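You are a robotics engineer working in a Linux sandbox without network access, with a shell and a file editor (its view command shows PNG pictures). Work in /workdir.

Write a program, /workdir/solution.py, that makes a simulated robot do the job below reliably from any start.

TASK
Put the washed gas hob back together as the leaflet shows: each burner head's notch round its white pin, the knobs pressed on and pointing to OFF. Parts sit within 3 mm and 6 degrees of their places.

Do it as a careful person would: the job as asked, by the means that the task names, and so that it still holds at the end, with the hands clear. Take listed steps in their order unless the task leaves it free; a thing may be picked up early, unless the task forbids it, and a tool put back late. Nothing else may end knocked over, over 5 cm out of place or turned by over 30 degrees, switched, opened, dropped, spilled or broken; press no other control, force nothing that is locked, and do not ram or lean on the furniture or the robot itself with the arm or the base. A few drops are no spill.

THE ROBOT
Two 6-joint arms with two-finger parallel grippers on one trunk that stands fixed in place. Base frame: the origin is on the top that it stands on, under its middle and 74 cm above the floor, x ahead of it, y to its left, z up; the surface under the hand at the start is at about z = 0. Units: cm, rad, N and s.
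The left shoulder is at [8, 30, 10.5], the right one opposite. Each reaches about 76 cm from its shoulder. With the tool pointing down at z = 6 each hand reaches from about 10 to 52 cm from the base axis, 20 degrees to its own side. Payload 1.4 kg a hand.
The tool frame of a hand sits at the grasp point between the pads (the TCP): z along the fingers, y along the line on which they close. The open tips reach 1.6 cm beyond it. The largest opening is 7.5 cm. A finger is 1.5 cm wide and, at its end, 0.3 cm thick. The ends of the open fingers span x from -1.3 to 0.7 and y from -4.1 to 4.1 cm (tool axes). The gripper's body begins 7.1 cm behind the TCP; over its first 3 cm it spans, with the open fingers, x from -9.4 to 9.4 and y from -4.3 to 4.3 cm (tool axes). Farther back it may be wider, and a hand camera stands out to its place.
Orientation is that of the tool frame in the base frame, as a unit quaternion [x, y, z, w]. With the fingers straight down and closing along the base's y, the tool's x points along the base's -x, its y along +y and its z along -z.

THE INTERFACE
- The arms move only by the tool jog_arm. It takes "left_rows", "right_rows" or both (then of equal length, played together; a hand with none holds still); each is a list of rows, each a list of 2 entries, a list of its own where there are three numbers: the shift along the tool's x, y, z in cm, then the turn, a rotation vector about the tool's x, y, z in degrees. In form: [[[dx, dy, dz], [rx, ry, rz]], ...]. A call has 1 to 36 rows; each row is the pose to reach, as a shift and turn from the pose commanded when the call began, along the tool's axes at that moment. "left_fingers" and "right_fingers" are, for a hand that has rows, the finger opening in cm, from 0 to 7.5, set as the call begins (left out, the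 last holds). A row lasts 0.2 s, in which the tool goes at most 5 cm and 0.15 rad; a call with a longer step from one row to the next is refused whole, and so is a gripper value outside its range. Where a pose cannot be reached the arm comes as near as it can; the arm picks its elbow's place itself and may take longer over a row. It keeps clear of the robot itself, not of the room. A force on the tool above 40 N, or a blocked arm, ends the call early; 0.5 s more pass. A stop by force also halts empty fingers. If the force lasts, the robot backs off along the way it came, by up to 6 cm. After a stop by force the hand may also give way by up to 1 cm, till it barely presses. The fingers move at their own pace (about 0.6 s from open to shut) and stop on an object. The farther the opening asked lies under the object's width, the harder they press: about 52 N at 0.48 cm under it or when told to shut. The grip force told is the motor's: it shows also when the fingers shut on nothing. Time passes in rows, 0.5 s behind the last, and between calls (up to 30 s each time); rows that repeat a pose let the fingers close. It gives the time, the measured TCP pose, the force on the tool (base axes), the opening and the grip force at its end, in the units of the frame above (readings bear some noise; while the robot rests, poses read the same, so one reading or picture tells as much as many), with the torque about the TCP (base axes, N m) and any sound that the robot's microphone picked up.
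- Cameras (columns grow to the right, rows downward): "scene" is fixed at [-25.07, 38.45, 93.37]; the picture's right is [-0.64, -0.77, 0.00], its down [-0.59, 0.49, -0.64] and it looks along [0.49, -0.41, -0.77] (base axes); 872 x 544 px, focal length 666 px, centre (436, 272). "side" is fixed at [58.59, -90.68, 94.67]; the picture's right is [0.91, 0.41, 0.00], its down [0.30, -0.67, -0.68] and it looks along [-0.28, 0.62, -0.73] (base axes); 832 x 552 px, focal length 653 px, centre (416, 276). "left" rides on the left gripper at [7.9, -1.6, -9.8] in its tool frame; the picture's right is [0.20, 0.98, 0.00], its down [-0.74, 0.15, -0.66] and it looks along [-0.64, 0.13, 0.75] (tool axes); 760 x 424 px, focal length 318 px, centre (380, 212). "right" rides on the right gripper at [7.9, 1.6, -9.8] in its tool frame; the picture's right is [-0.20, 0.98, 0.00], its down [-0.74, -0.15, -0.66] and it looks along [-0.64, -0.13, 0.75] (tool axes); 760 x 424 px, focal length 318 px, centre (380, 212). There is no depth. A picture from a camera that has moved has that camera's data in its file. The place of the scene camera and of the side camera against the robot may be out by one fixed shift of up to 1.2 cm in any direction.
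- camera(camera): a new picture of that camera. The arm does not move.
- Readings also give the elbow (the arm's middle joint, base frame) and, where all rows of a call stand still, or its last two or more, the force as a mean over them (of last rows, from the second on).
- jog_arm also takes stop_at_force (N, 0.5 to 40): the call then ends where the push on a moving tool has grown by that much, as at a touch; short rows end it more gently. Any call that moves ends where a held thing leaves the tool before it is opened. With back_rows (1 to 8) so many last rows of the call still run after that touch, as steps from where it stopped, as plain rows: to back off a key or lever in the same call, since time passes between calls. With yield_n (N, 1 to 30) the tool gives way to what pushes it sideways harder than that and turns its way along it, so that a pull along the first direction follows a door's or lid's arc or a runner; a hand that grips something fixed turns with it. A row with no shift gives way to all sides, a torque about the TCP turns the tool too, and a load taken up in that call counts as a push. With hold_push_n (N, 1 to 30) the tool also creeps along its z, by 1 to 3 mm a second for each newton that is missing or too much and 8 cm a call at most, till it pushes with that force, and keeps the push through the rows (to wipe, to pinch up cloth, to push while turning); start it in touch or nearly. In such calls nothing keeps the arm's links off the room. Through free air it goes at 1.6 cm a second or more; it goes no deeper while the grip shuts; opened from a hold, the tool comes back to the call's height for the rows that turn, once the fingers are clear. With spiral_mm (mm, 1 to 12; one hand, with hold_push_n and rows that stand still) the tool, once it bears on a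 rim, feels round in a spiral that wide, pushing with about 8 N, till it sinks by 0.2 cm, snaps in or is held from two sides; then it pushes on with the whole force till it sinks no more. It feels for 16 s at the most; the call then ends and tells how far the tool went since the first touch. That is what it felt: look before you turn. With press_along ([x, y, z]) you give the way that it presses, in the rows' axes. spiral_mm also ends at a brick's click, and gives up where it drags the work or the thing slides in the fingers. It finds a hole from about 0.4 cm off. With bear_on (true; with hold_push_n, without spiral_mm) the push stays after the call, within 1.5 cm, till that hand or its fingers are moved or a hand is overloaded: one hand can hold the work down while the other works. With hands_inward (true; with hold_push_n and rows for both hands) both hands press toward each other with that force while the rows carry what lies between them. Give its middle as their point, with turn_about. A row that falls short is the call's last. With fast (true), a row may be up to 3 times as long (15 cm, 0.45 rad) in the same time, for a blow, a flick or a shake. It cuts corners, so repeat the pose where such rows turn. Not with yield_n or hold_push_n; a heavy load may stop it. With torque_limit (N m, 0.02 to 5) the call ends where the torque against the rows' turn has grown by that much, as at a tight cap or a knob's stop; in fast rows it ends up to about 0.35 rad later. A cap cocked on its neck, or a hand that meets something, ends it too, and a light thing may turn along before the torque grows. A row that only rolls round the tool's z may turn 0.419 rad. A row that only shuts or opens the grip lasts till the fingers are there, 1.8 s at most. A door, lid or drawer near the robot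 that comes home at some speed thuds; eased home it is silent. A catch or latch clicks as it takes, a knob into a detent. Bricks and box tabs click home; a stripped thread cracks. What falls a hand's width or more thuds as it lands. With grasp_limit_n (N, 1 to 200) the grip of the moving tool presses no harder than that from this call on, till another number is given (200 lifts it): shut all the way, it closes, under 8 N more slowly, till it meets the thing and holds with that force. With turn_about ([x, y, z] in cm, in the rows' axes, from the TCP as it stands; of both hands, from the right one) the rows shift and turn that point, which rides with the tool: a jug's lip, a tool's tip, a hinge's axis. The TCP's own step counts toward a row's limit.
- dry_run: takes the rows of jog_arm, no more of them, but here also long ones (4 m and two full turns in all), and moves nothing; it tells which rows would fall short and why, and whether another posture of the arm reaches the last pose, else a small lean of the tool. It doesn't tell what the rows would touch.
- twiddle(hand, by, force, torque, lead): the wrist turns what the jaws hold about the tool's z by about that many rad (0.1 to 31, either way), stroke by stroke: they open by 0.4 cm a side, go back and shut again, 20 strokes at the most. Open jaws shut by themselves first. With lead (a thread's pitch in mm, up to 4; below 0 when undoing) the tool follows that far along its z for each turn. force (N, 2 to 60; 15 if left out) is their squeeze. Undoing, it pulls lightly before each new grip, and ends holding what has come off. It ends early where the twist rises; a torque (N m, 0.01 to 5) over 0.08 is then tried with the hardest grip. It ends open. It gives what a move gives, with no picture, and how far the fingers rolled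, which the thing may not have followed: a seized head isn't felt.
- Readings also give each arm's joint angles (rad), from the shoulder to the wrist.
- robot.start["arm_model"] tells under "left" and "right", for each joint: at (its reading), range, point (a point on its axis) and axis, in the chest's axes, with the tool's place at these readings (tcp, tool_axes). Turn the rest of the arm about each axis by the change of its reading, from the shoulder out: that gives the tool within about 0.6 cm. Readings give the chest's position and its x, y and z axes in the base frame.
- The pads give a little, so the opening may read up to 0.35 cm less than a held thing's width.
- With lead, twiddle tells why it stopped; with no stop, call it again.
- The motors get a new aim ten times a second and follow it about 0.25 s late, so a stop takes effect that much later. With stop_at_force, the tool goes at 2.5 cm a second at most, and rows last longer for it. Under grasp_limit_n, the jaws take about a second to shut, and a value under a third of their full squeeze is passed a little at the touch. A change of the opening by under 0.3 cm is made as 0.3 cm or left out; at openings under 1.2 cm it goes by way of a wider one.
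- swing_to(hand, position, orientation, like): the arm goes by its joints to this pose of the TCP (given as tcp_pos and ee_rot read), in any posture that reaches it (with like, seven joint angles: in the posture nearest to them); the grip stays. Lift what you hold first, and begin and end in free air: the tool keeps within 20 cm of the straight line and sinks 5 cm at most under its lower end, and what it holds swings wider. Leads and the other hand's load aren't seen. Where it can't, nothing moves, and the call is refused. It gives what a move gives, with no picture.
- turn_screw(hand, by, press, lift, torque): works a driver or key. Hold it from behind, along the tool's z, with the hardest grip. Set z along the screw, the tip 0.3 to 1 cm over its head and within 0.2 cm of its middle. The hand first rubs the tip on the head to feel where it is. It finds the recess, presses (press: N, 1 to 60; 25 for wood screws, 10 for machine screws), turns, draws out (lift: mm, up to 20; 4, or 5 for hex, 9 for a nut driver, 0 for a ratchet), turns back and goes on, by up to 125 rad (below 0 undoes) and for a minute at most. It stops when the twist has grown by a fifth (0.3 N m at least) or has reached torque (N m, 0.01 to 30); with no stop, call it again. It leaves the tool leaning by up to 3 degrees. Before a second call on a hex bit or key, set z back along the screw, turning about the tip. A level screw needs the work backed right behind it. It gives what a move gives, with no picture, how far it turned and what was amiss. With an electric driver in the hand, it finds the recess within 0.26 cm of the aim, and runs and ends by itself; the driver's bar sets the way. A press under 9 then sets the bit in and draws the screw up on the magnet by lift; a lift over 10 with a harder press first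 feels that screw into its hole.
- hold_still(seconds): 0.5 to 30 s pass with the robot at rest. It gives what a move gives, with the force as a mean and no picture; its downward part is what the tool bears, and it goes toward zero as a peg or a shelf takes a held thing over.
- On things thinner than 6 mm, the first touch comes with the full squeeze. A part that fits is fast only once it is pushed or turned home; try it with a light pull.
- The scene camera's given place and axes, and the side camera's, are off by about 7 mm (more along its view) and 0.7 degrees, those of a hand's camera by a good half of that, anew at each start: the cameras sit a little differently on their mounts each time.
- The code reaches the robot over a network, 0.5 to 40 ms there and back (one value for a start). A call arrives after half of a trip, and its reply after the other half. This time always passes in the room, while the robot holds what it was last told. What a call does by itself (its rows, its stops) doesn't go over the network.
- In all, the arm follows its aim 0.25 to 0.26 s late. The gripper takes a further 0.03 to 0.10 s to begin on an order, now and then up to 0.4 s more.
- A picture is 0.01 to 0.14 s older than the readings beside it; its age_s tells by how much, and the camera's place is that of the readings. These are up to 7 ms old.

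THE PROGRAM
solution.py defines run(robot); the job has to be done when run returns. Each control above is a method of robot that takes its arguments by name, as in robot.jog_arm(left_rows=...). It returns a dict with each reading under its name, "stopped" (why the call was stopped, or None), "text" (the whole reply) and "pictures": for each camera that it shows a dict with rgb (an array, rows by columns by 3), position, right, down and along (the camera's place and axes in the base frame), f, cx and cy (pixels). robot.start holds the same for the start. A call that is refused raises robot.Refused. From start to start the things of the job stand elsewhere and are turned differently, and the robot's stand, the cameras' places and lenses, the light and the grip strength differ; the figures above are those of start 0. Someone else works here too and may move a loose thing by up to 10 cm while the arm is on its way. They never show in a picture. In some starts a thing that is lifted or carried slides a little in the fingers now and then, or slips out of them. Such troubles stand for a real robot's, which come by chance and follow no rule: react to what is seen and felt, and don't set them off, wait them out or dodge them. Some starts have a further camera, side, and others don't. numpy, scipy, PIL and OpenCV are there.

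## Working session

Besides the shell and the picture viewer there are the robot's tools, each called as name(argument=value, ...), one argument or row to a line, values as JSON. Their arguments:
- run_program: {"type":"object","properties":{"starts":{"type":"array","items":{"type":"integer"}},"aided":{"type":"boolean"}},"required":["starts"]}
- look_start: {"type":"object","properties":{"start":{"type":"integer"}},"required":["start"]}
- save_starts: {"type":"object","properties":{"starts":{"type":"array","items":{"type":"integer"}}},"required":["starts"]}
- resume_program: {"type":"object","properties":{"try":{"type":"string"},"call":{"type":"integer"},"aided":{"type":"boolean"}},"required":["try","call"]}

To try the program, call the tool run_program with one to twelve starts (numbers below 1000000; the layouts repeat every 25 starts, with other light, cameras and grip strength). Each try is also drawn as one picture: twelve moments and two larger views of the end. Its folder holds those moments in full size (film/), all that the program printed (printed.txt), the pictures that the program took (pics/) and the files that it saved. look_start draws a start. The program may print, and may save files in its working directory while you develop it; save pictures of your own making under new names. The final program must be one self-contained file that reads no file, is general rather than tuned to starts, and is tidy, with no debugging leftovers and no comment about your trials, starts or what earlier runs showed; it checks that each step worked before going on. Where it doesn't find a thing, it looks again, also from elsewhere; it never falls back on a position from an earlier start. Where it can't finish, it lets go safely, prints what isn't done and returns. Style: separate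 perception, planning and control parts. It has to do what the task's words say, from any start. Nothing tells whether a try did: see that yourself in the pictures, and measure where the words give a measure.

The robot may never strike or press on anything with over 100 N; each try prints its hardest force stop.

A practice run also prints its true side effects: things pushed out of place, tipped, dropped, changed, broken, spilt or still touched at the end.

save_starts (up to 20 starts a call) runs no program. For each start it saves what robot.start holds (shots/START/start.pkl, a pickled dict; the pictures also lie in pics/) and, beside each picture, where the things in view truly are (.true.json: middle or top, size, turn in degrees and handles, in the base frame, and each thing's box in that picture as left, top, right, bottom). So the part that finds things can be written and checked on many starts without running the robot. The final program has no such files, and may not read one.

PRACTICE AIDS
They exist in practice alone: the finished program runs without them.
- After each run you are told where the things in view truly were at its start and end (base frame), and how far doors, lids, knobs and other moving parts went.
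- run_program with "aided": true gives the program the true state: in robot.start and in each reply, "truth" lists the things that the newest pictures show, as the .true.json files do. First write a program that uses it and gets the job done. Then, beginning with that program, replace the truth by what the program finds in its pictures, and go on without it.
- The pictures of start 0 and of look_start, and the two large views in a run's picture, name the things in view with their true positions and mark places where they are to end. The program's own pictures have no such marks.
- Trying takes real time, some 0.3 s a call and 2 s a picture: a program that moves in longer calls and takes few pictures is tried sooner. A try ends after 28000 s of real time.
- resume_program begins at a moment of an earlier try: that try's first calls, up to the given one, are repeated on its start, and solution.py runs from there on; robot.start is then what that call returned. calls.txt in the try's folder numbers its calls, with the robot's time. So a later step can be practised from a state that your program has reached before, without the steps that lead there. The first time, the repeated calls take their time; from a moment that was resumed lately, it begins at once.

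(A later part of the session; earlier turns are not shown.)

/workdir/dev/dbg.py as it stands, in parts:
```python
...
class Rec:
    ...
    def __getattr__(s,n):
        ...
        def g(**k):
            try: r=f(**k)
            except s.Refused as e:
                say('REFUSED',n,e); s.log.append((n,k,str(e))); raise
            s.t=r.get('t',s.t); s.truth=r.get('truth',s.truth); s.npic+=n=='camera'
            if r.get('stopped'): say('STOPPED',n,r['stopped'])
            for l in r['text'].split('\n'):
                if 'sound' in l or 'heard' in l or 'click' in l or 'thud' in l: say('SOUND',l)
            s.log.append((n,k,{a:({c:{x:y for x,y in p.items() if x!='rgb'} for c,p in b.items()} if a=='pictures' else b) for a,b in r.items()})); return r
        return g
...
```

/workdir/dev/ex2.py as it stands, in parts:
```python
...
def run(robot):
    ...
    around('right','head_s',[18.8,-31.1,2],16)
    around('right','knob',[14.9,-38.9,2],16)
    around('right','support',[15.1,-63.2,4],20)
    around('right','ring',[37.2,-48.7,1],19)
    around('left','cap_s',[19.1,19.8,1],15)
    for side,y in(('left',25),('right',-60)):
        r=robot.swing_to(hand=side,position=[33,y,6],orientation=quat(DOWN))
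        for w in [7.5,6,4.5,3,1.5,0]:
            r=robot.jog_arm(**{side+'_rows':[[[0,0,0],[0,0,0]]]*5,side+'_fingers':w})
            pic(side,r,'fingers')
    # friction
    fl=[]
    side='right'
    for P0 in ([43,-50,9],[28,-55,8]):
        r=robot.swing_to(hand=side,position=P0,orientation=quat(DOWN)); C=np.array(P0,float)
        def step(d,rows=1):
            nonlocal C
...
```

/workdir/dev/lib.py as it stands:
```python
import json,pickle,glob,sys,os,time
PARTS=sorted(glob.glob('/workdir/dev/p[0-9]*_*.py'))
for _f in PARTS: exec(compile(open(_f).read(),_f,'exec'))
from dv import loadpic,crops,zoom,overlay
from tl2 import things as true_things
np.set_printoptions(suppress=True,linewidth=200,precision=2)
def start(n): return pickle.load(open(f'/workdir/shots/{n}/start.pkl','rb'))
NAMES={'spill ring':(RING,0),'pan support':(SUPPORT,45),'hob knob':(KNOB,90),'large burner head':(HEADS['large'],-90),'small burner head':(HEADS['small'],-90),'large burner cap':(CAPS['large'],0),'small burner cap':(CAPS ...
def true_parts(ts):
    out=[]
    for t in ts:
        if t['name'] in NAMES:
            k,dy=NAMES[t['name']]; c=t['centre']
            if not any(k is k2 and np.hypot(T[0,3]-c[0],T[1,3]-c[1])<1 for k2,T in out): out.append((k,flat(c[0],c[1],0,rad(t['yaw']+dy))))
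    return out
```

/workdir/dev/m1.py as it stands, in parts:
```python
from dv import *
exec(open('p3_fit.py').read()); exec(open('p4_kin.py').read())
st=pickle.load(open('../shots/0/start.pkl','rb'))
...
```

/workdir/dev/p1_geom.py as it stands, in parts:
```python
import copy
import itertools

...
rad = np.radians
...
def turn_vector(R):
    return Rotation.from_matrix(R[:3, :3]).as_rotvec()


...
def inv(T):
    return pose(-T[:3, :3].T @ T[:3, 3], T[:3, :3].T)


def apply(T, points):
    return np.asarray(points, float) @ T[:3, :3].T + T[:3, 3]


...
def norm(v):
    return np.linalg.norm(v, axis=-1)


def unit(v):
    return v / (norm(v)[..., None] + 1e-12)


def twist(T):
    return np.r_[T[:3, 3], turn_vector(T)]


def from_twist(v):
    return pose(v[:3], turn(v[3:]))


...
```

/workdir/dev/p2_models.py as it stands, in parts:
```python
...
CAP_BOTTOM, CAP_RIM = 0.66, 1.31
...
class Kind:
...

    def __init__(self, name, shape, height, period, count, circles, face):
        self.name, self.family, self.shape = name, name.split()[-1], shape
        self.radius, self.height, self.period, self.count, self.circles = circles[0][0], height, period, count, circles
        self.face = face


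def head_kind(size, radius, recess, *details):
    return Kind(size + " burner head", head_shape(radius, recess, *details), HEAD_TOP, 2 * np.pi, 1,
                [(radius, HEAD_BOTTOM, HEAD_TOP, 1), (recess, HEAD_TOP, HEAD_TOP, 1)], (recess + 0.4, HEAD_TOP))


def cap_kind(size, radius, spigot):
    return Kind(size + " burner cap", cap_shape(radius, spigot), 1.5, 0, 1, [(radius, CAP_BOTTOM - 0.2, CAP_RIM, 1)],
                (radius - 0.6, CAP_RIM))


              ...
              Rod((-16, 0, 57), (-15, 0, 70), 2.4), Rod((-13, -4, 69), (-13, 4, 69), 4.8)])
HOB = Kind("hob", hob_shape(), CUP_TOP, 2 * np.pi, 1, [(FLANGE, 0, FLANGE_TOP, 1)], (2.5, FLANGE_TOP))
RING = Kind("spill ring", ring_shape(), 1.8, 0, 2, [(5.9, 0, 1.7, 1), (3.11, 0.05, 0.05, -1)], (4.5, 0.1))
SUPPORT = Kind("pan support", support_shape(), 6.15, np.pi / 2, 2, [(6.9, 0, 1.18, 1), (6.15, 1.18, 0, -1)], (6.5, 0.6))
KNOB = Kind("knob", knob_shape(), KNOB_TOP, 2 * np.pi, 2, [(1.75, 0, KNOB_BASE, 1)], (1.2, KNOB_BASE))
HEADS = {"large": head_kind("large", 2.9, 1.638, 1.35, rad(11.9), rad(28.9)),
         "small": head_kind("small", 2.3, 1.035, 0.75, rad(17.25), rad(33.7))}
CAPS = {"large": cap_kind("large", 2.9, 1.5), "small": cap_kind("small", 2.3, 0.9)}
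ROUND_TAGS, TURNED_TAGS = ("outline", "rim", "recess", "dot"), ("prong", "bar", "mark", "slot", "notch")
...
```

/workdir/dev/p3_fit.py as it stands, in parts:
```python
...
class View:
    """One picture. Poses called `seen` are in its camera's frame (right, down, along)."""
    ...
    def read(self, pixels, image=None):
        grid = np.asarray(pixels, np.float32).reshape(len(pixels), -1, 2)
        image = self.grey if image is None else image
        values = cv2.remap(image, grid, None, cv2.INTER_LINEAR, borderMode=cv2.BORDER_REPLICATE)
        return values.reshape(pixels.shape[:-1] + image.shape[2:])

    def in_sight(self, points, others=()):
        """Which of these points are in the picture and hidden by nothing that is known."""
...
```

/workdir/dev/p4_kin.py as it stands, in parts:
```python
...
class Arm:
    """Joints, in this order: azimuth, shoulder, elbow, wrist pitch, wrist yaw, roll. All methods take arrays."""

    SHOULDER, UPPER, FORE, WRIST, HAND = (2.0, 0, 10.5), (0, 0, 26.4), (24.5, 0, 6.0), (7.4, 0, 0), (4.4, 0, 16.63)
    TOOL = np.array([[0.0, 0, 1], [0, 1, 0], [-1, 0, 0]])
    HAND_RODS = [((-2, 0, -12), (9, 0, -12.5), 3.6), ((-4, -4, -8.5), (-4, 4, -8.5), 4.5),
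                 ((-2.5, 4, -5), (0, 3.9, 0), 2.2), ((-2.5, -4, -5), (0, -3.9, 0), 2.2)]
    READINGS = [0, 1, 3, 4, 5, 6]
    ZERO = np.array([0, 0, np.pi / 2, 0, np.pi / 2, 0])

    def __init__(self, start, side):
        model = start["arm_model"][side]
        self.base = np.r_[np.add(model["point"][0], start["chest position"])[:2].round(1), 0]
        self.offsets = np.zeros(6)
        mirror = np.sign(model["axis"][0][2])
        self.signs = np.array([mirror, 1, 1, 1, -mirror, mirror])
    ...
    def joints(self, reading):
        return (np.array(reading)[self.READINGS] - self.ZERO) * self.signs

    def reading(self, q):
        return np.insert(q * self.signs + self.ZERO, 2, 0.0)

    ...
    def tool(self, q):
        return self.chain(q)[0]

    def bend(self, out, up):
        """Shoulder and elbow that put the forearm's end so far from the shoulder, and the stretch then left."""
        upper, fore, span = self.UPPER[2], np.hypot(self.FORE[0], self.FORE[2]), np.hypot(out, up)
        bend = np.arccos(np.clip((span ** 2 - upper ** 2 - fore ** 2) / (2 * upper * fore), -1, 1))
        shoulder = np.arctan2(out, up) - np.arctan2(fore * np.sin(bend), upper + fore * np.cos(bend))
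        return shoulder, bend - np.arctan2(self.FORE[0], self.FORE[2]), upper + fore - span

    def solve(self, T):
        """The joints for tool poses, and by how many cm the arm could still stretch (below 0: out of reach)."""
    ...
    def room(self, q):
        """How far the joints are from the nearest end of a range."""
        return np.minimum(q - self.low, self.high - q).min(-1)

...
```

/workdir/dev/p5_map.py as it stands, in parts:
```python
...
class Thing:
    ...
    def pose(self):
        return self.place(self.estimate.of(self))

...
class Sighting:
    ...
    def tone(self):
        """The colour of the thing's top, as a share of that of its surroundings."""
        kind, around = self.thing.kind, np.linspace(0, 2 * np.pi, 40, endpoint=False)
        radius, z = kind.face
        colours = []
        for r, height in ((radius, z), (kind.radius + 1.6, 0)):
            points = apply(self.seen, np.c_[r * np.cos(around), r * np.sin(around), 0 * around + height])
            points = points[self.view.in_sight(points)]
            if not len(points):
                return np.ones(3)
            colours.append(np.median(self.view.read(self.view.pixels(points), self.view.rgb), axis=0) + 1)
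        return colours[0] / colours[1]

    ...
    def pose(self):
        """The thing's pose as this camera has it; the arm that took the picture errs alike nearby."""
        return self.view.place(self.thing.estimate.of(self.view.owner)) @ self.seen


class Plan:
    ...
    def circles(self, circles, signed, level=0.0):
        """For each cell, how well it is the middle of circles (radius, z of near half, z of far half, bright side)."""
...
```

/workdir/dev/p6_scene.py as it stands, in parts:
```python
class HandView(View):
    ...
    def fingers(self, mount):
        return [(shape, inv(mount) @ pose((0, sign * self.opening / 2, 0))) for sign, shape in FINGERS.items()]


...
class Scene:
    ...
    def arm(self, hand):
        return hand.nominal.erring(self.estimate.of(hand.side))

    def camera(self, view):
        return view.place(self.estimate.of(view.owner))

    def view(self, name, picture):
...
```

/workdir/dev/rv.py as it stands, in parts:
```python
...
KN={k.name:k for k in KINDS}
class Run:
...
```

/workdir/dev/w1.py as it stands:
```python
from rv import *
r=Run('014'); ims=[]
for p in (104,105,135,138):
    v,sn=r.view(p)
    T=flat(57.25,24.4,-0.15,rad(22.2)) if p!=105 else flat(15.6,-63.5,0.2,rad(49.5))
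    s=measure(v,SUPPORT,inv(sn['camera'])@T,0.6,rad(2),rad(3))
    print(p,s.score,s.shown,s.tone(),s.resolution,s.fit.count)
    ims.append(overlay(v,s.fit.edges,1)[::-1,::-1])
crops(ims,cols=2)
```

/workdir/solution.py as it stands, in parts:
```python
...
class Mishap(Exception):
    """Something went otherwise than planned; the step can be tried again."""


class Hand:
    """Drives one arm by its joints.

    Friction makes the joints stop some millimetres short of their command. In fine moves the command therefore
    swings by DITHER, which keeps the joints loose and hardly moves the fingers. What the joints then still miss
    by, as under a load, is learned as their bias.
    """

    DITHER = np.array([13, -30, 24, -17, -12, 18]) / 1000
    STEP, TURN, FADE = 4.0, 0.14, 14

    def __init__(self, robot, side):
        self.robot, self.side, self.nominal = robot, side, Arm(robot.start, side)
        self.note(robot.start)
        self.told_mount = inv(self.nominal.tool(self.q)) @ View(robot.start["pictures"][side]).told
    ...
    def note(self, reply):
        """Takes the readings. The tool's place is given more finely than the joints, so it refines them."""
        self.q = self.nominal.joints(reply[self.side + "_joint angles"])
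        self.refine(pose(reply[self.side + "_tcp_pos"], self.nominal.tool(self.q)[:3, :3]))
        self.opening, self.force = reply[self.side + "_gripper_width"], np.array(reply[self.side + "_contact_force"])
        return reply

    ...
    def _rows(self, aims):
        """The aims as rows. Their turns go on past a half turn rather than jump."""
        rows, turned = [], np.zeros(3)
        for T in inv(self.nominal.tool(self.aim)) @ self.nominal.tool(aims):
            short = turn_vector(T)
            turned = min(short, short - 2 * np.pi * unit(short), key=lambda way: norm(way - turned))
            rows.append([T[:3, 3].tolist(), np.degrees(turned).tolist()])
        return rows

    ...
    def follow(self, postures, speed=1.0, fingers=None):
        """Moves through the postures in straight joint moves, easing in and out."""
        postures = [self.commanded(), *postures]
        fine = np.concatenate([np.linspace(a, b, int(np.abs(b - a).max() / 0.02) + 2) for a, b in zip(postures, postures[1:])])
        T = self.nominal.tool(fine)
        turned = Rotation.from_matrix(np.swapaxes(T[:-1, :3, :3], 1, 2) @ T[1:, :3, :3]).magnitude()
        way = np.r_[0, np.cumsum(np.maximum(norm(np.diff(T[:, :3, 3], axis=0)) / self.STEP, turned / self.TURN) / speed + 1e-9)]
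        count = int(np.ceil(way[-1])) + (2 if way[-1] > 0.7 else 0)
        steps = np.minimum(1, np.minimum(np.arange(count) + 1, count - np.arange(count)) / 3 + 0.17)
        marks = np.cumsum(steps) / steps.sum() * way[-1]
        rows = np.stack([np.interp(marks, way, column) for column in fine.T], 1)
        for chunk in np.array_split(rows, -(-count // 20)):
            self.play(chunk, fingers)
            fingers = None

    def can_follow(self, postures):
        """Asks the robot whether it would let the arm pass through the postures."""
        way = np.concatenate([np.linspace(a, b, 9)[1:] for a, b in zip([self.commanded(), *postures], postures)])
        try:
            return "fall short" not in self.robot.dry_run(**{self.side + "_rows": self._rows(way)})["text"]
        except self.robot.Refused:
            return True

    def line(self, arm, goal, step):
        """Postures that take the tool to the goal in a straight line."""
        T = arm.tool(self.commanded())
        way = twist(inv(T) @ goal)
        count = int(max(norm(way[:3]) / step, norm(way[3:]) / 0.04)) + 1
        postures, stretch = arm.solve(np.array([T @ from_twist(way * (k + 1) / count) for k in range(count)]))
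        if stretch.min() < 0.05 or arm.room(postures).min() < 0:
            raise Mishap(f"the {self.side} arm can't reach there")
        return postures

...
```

View /tmp/a.png

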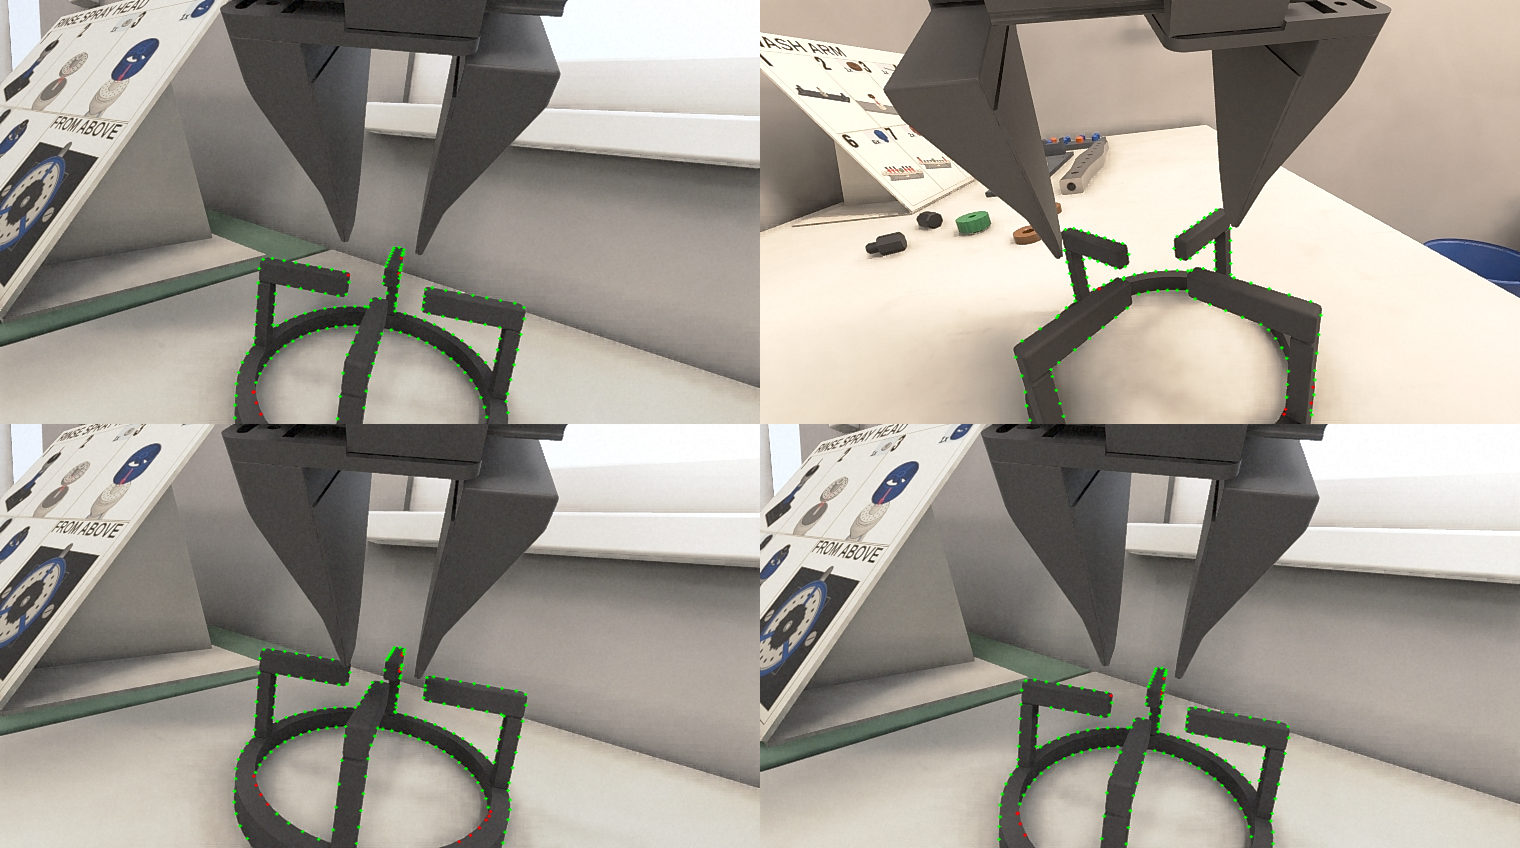

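```bash
cd /workdir/dev; cat > k2.py <<'E'
from rv import *
r=Run(sys.argv[1]); st=start(int(sys.argv[2]))
arms={s:Arm(st,s) for s in ('left','right')}; cmd={}; rows=[]
def jac(arm,q):
    T=arm.tool(q); Ts=arm.tool(q+1e-5*np.eye(6))
    return np.array([np.r_[(t[:3,3]-T[:3,3])/100,turn_vector(t[:3,:3]@T[:3,:3].T)] for t in Ts]).T/1e-5
for i,(n,k,rep) in enumerate(r.log):
    if isinstance(rep,str): continue
    if n=='swing_to': cmd[k['hand']]=pose(k['position'],Rotation.from_quat(k['orientation']).as_matrix())
    if n=='jog_arm':
        for s in arms:
            if s+'_rows' in k:
                a=k[s+'_rows'][-1]; cmd[s]=cmd[s]@from_twist(np.r_[a[0],rad(a[1])]); arm=arms[s]
                aim=arm.solve(cmd[s])[0]; q=arm.joints(rep[s+'_joint angles']); q=arm.solve(pose(rep[s+'_tcp_pos'],arm.tool(q)[:3,:3]))[0]
                tau=jac(arm,q).T@np.r_[rep[s+'_contact_force'],rep[s+'_moment']]
                R=np.array([np.r_[x[0],x[1]] for x in k[s+'_rows']]); dith=len(R)>=14 and np.all(np.diff(np.sign(np.diff(R[-8:-2,4])))!=0)
                rows.append((i,s,dith,aim-q,tau,q,rep[s+'_gripper_width'],rep[s+'_contact_force']))
D=np.array([x[3] for x in rows]); U=np.array([x[4] for x in rows])
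for j in range(6):
    k=-(D[:,j]@U[:,j])/(D[:,j]@D[:,j]); print(j,'K',k,'corr',np.corrcoef(D[:,j],U[:,j])[0,1],'sd dq mrad',D[:,j].std()*1000,'sd tau',U[:,j].std())
for x in rows:
    if x[2] and len(sys.argv)>3 and int(sys.argv[3])<=x[0]<=int(sys.argv[4]): print(x[0],x[1],np.round(x[3]*1000),x[4],x[6],x[7])
pickle.dump(rows,open('/tmp/rows.pkl','wb'))
E
python3 k2.py 014 0 270 310; python3 k2.py 014 0 400 440 | tail -n +7
```

```text
0 K 16.372789943826657 corr -0.2059801785433857 sd dq mrad 3.655421677407486 sd tau 0.2919835927367215
1 K 17.969413567987935 corr -0.11427541399377926 sd dq mrad 9.23556758959834 sd tau 0.6286379808214516
2 K 78.52465417123156 corr -0.6848255475050307 sd dq mrad 9.893143920547363 sd tau 1.0547709035375596
3 K 10.211775490991496 corr -0.03770843021141329 sd dq mrad 9.550464343670866 sd tau 0.7099389503438992
4 K 6.037177583699538 corr -0.3354542919988924 sd dq mrad 7.264104405729602 sd tau 0.1248076738572878
5 K 3.4354094770765866 corr -0.20515829921703135 sd dq mrad 5.68004630412058 sd tau 0.09248314468154187
273 right [ 1.  3. -1. -3. -1.  1.] [0.   0.03 0.11 0.1  0.04 0.02] 2.79 [-0.1, 0.3, 0.0]
275 right [ 2.  4. -2. -2. -1.  1.] [-0.02  0.08 -0.05 -0.1  -0.03 -0.03] 2.79 [0.0, -0.5, -0.3]
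283 right [  2. -23. -15. -26. -23.   1.] [-0.38  1.48  1.56  0.45  0.01 -0.1 ] 0.78 [-1.0, -1.3, -4.6]
285 right [  0. -23. -17. -31. -24.  -3.] [ 0.03  1.8   2.07  0.74  0.25 -0.06] 0.78 [-2.0, 0.0, -5.7]
287 right [  1. -23. -19. -32. -23.  -0.] [-0.47  2.1   2.33  0.73  0.02 -0.1 ] 0.78 [-1.8, -1.5, -6.8]
289 right [ -1. -24. -18. -31. -23.  -2.] [-0.08  1.44  1.3   0.26  0.19 -0.03] 0.78 [-0.1, -0.3, -4.2]
292 right [ -0. -19. -21. -30. -25.  -5.] [ 0.14  1.9   2.41  0.92  0.37 -0.09] 0.78 [-2.8, 0.2, -6.0]
294 right [ -1. -24. -16. -33. -26.  -1.] [ 0.07  1.25  0.83 -0.04  0.22  0.04] 0.78 [1.1, 0.3, -3.4]
296 right [  1. -21. -18. -33. -26.  -3.] [0.2  1.38 1.07 0.08 0.33 0.05] 0.78 [0.6, 0.7, -3.9]
298 right [ -1. -22. -19. -30. -25.  -0.] [-0.07  1.51  1.31  0.22  0.17 -0.01] 0.78 [0.2, -0.2, -4.3]
300 right [ -1. -22. -19. -29. -26.  -4.] [ 0.    1.61  1.58  0.43  0.23 -0.09] 0.78 [-0.5, -0.2, -4.6]
301 right [ -1. -17. -15. -31. -23.  -2.] [-0.25  1.33  1.11  0.16  0.09 -0.04] 0.78 [0.4, -0.8, -3.8]
303 right [ 0. -1. -1. -1. -2.  5.] [ 0.04  0.31  0.   -0.13  0.04 -0.01] 0.78 [1.1, 0.1, -0.6]
401 left [-1.  3.  2. -3.  3. -1.] [1.11 1.64 2.31 1.96 0.04 0.33] 1.11 [-1.9, 8.1, -3.7]
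404 left [  0. -13.  16.  -8.  -1.   3.] [0.55 0.02 0.02 0.   0.18 0.02] 1.11 [1.0, 0.5, -0.1]
406 left [ 2. -3. -6.  4.  1.  2.] [-0.34 -0.08 -0.32 -0.33 -0.07 -0.05] 1.11 [0.1, -1.6, 0.2]
408 left [ 2. -7.  4. -6.  2.  1.] [-0.32  0.11 -0.07 -0.13 -0.16 -0.02] 1.11 [-0.2, -1.0, -0.1]
410 left [ 3.  4.  6. -7.  4. -2.] [ 0.04  0.2   0.7   0.66 -0.08  0.08] 1.11 [-1.4, 2.7, -0.4]
414 left [ 2.  3. -9.  3.  2.  2.] [-0.07  0.82  0.77  0.41 -0.15  0.08] 1.11 [-0.8, 1.3, -1.7]
416 left [-1.  0. -8.  0.  4.  2.] [-0.12 -0.11  0.15  0.29 -0.04  0.08] 1.11 [-0.7, 0.8, 0.4]
418 left [ 0. -6. 11. -7.  1. -1.] [-0.25 -0.46 -0.9  -0.82 -0.01 -0.15] 1.11 [1.2, -3.3, 1.0]
420 left [ -1.  -9.  21. -18.   2.  -2.] [0.89 0.26 0.87 0.93 0.24 0.21] 1.11 [-0.2, 4.1, -0.5]
422 left [ 1. -8.  4. -6.  4.  1.] [0.78 0.63 0.63 0.37 0.13 0.08] 1.11 [0.8, 1.8, -1.3]
423 left [ 2.  9. -2. -1. -2.  0.] [ 0.52 -0.59 -0.03  0.33  0.25  0.11] 1.11 [0.2, 1.9, 1.3]
427 left [ 1. -1.  2. -6. -1.  2.] [0.65 1.13 1.76 1.43 0.01 0.22] 1.11 [-1.7, 5.7, -2.4]
429 left [ 0.  1. -7.  1.  2.  1.] [ 0.46  1.06  1.36  0.97 -0.02  0.17] 1.11 [-1.0, 3.8, -2.2]
431 left [ 0. -6. -2.  2.  2.  1.] [ 0.07 -0.08 -0.1  -0.06  0.03  0.01] 1.11 [0.3, -0.2, 0.2]
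433 left [ 1. -6.  4. -6.  1. -1.] [ 0.32  1.16  0.92  0.34 -0.07  0.03] 1.11 [0.0, 1.3, -2.5]
435 left [-1. -6. -0. -5.  4. -0.] [-0.08  0.14  0.15  0.11 -0.01  0.04] 1.11 [-0.3, 0.2, -0.2]
436 left [ 1.  6. -2. -4. -2. -2.] [-0.24 -0.62 -0.43 -0.11  0.03 -0.03] 1.11 [-0.4, -0.4, 1.3]
```

```bash
cd /workdir/dev; cat > k3.py <<'E'
import pickle,glob,re,collections
c=collections.Counter()
for f in glob.glob('/workdir/runs/*/log.pkl'):
    L=pickle.load(open(f,'rb')); L=L[0] if isinstance(L,tuple) else L
    for e in L:
        try: n,k,r=e
        except: continue
        t=r if isinstance(r,str) else r['text']
        for l in t.split('\n'):
            l=re.sub(r'-?\d+\.?\d*','#',l)[:230]
            if not re.match(r'(left|right)_|chest|t:|truth',l): c[n,l]+=1
for (n,l),v in c.most_common(40): print(v,n,l)
E
python3 k3.py
cat > k4.py <<'E'
from rv import *
r=Run('014'); rows=pickle.load(open('/tmp/rows.pkl','rb')); st=start(0); arms={s:Arm(st,s) for s in ('left','right')}
K=np.array([80,80,80,10,10,10])*100.
by={sn['call']:sn for sn in r.snaps}; out={}
for i,s,d,dq,tau,q,w,F in rows:
    sn=by.get(i+2)
    if d and sn and sn['hand']:
        h=sn['hand']; k=h['load']; p=apply(h['held'],(0,0,KN[k].height/2)) if k else np.zeros(3)
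        z=lambda q:(arms[s].tool(q)@np.r_[p,1])[...,2]; lev=(z(q+1e-4*np.eye(6))-z(q))/1e-4/K
        out.setdefault(k,[]).append((lev@dq)/(lev@lev))
for k,v in out.items(): print(k,np.round(v,2))
E
python3 k4.py
```

```text
358 camera taken
357 jog_arm right joints allow a turn about the tool's z of: [#, #]
186 dry_run every row is in reach
112 jog_arm left joints allow a turn about the tool's z of: [#, #]
7 dry_run right hand would fall short: row # (row #: joint # at its end (# is at the shoulder); short by # cm and # rad; another posture of the arm reaches the last pose)
3 dry_run left hand would fall short: row # (row #: joint # at its end (# is at the shoulder); short by # cm and # rad; another posture of the arm reaches the last pose)
1 dry_run right hand would fall short: row #, #, #, #, #, # (row #: joint # at its end (# is at the shoulder); short by # cm and # rad; another posture of the arm reaches the last pose)
1 dry_run left hand would fall short: row #, # (row #: joint # at its end (# is at the shoulder); short by # cm and # rad; another posture of the arm reaches the last pose)
1 dry_run left hand would fall short: row #, # (row #: the arm would meet the robot's body; short by # cm and # rad; another posture of the arm reaches the last pose)
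None [-0.16 -0.22 -0.05  0.14  0.26 -0.43 -0.01 -0.52 -0.92 -0.39  0.05 -0.15  0.27 -0.17 -0.01 -0.07  0.04  0.5   0.22  0.03  0.25]
spill ring [1.35 1.45 1.23 1.5  0.43 0.89 1.24 0.83 1.11 1.25 1.08 0.72]
large burner head [ 1.33  1.44  0.73 -0.24]
small burner head [ 0.56  0.41 -1.02]
large burner cap [1.68 1.89 2.32 1.97 1.62 0.6  0.52 1.74 1.35 0.8 ]
small burner cap [1.   1.21 1.15 1.16 0.71 0.55]
pan support [5.84 5.99 6.   5.85 5.69 5.93 5.88 5.69 5.05]
knob [ 0.03  0.41  0.26  0.53  0.11  0.16  0.43  0.27  0.51 -0.45  0.14  0.28  0.38  0.46 -0.22]
```

```bash
cd /workdir/dev; mkdir -p bak/v1; cp p*_*.py dbg.py bak/v1/
cat > p8_control.py <<'E'
# ======================================================================================
# Control: one arm with soft joints
# ======================================================================================


class Mishap(Exception):
    """Something went otherwise than planned; the step can be tried again."""


class Hand:
    """Drives one arm by its joints.

    The joints are springs: to bear a load or to press, they are sent beyond the posture that they are to keep.
    Friction makes them stop some millimetres short. In fine moves the command therefore swings by DITHER, which
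    keeps the joints loose and hardly moves the fingers. What they then still miss by is learned as their bias.
    """

    DITHER = np.array([13, -30, 24, -17, -12, 18]) / 1000
    STEP, TURN, FADE = 4.5, 0.145, 14

    def __init__(self, robot, side):
        self.robot, self.side, self.nominal = robot, side, Arm(robot.start, side)
        self.note(robot.start)
        self.told_mount = inv(self.nominal.tool(self.q)) @ View(robot.start["pictures"][side]).told
        self.mount, self.bias = self.told_mount, np.zeros(6)
        self.posture, self.aim = None, None
        self.load, self.held = None, None

    def note(self, reply):
        """Takes the readings. The tool's place is given more finely than the joints, so it refines them."""
        self.q = self.nominal.joints(reply[self.side + "_joint angles"])
        self.refine(pose(reply[self.side + "_tcp_pos"], self.nominal.tool(self.q)[:3, :3]))
        self.opening = reply[self.side + "_gripper_width"]
        return reply

    def refine(self, tool):
        q = self.nominal.solve(tool)[0]
        if np.abs(q - self.q).max() < 0.03:
            self.q = q

    def picture(self):
        picture = self.robot.camera(camera=self.side)["pictures"][self.side]
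        self.refine(View(picture).told @ inv(self.told_mount))
        return picture

    def aims(self, postures, push=0.0):
        """The commands that keep the joints at these postures while the load is borne, or pushed down on its seat."""
        aims = postures + self.bias
        if self.load:
            aims = aims + self.nominal.effort(postures, self.held[:3, 3], self.load.weight - push)
        return np.clip(aims, self.nominal.low + 0.004, self.nominal.high - 0.004)

    def commanded(self):
        """The posture that the arm was last sent to. After a stop, it is sent to the one that it has."""
        if self.aim is None:
            self.posture, self.aim = self.q, self.aims(self.q)
            T = self.nominal.tool(self.aim)
            with contextlib.suppress(self.robot.Refused):
                self.note(self.robot.swing_to(hand=self.side, position=T[:3, 3].tolist(),
                                              orientation=Rotation.from_matrix(T[:3, :3]).as_quat().tolist(),
                                              like=self.nominal.reading(self.aim).tolist()))
        return self.posture

    def _strides(self, postures):
        """How many rows each step between the postures takes at full speed."""
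        T = self.nominal.tool(postures)
        turned = Rotation.from_matrix(np.swapaxes(T[:-1, :3, :3], 1, 2) @ T[1:, :3, :3]).magnitude()
        return np.maximum(norm(np.diff(T[:, :3, 3], axis=0)) / self.STEP, turned / self.TURN) + 1e-9

    def _rows(self, aims):
        """The aims as rows. Their turns go on past a half turn rather than jump."""
        rows, turned = [], np.zeros(3)
        for T in inv(self.nominal.tool(self.aim)) @ self.nominal.tool(aims):
            short = turn_vector(T)
            turned = min(short, short - 2 * np.pi * unit(short), key=lambda way: norm(way - turned))
            rows.append([T[:3, 3].tolist(), np.degrees(turned).tolist()])
        return {self.side + "_rows": rows}

    def play(self, postures, fingers=None, push=0.0):
        """Plays one row for each posture, or more where a step is too long for one."""
        self.commanded()
        aims = np.r_[[self.aim], self.aims(postures, push)]
        strides = self._strides(aims)
        aims = np.concatenate([np.linspace(a, b, int(n) + 2)[1:] for a, b, n in zip(aims, aims[1:], strides)])
        orders = {} if fingers is None else {self.side + "_fingers": float(fingers)}
        for chunk in np.array_split(aims, -(-len(aims) // (36 if strides.sum() < 20 else 21))):
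            try:
                stopped = self.note(self.robot.jog_arm(**self._rows(chunk), **orders))["stopped"]
            except self.robot.Refused as refusal:
                stopped = refusal
            if stopped:
                self.aim = None
                raise Mishap(f"the {self.side} arm was stopped ({stopped})")
            self.aim, orders = chunk[-1], {}
        self.posture = postures[-1]

    def follow(self, postures, speed=0.92, fingers=None):
        """Moves through the postures in straight joint moves, easing in and out."""
        legs = zip([self.commanded(), *postures], postures)
        fine = np.concatenate([np.linspace(a, b, int(np.abs(b - a).max() / 0.02) + 2) for a, b in legs])
        way = np.r_[0, np.cumsum(self._strides(fine))] / speed
        count = int(np.ceil(way[-1])) + (2 if way[-1] > 0.7 else 0)
        steps = np.minimum(1, np.minimum(np.arange(count) + 1, count - np.arange(count)) / 3 + 0.17)
        marks = np.cumsum(steps) / steps.sum() * way[-1]
        self.play(np.stack([np.interp(marks, way, column) for column in fine.T], 1), fingers)

    def can_follow(self, postures):
        """Asks the robot whether it would let the arm pass through the postures."""
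        way = np.concatenate([np.linspace(a, b, 9)[1:] for a, b in zip([self.commanded(), *postures], postures)])
        try:
            return "fall short" not in self.robot.dry_run(**self._rows(way))["text"]
        except self.robot.Refused:
            return True

    def line(self, arm, goals, step):
        """Postures that take the tool from goal to goal in straight lines."""
        tools = []
        for T, goal in zip([arm.tool(self.commanded()), *goals], goals):
            way = twist(inv(T) @ goal)
            count = int(max(norm(way[:3]) / step, norm(way[3:]) / 0.04)) + 1
            tools += [T @ from_twist(way * (k + 1) / count) for k in range(count)]
        postures, stretch = arm.solve(np.array(tools))
        if stretch.min() < 0.05 or arm.room(postures).min() < -0.01:
            raise Mishap(f"the {self.side} arm can't reach there")
        return postures

    def shake(self, postures, push=0.0):
        """Plays the postures with the dither, which fades out at the last of them. The push grows over the last ones."""
        rows = np.r_[postures, [postures[-1]] * self.FADE]
        swing = np.r_[0.6, np.ones(len(postures) - 1), np.linspace(1, 0, self.FADE)] * (-1) ** np.arange(len(rows))
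        share = np.clip((np.arange(len(rows)) - len(postures) + 2) / 5, 0, 1)
        self.play(rows + swing[:, None] * self.DITHER, push=push * share)

    def glide(self, arm, *goals):
        """Moves the tool slowly and exactly through goals in free air."""
        postures = self.line(arm, goals, 0.35)
        self.shake(postures)
        if (arm.tool(self.q) - goals[-1])[2, 3] < 0.3:
            self.bias = np.clip(self.bias + 0.6 * (postures[-1] - self.q), -0.025, 0.025)

    def press(self, force):
        """Pushes the load straight down with this force, or pulls it up, and eases off again."""
        push = force * np.r_[np.linspace(0.1, 1, 10), [1] * 4, np.linspace(0.9, 0, 8)]
        self.play(np.array([self.commanded()] * len(push)), push=push)

    def grip(self, opening):
        self.play(np.array([self.commanded()] * 2), opening)
E
python3 - <<'E'
import re
def sub(f,a,b,n=1):
    s=open(f).read(); assert s.count(a)>=1,(f,a); open(f,'w').write(s.replace(a,b) if n==0 else s.replace(a,b,n))
sub('p1_geom.py','import copy\n','import contextlib\nimport copy\n')
sub('p4_kin.py','''    def bend(self''','''    def effort(self, q, point, lift):
        """How far beyond q the joints must be sent for a point in the tool's frame to bear an upright force."""
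        heights = (self.tool(q[..., None, :] + 1e-4 * np.eye(7, 6)) @ (*point, 1))[..., 2]
        return np.asarray(lift)[..., None] * (heights[..., :6] - heights[..., 6:]) / 1e-4 / self.STIFFNESS

    def bend(self''')
sub('p4_kin.py','''    READINGS =''','''    STIFFNESS = np.array([8000, 8000, 8000, 1000, 1000, 1000])  # N cm per rad
    READINGS =''')
sub('p2_models.py','''    def __init__(self, name, shape, height, period, count, circles, face):
        self.name, self.family, self.shape = name, name.split()[-1], shape
        self.radius, self.height, self.period, self.count, self.circles = circles[0][0], height, period, count, circles
        self.face = face
''','''    def __init__(self, name, shape, height, period, weight, circles, face):
        self.name, self.family, self.shape, self.weight = name, name.split()[-1], shape, weight
        self.radius, self.height, self.period, self.circles, self.face = circles[0][0], height, period, circles, face
''')
sub('p2_models.py','def head_kind(size, radius, recess, *details):','def head_kind(size, weight, radius, recess, *details):')
sub('p2_models.py','HEAD_TOP, 2 * np.pi, 1,','HEAD_TOP, 2 * np.pi, weight,')
sub('p2_models.py','def cap_kind(size, radius, spigot):','def cap_kind(size, weight, radius, spigot):')
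sub('p2_models.py','''1.5, 0, 1, [(radius, CAP_BOTTOM - 0.2, CAP_RIM, 1)],
                (radius''','''1.5, 0, weight,
                [(radius, CAP_BOTTOM - 0.2, CAP_RIM, 1)], (radius''')
sub('p2_models.py','CUP_TOP, 2 * np.pi, 1,','CUP_TOP, 2 * np.pi, 0,')
sub('p2_models.py','1.8, 0, 2,','1.8, 0, 1.3,'); sub('p2_models.py','np.pi / 2, 2,','np.pi / 2, 5.9,'); sub('p2_models.py','KNOB_TOP, 2 * np.pi, 2,','KNOB_TOP, 2 * np.pi, 0.3,')
sub('p2_models.py','head_kind("large", ','head_kind("large", 1.3, '); sub('p2_models.py','head_kind("small", ','head_kind("small", 0.7, ')
sub('p2_models.py','cap_kind("large", ','cap_kind("large", 1.8, '); sub('p2_models.py','cap_kind("small", ','cap_kind("small", 1.15, ')
sub('p5_map.py','''        for r, height in ((radius, z), (kind.radius + 1.6, 0)):''','''        for r, height, own in ((radius, z, []), (kind.radius + 1.6, 0, [(kind.shape, self.seen)])):''')
sub('p5_map.py','points = points[self.view.in_sight(points)]','points = points[self.view.in_sight(points, own)]')
E
python3 w1.py
```

```text
104 0.8855612212648039 0.782608695652174 [0.12 0.12 0.13] 18.083375939670308 162
105 0.912905506080845 0.7581699346405228 [0.16 0.16 0.16] 18.818268153723672 116
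135 0.8537036625459637 0.8921568627450981 [0.13 0.14 0.14] 18.235394468492718 182
138 0.8857293719067062 0.7922705314009661 [0.13 0.13 0.14] 18.120718766914845 164
```

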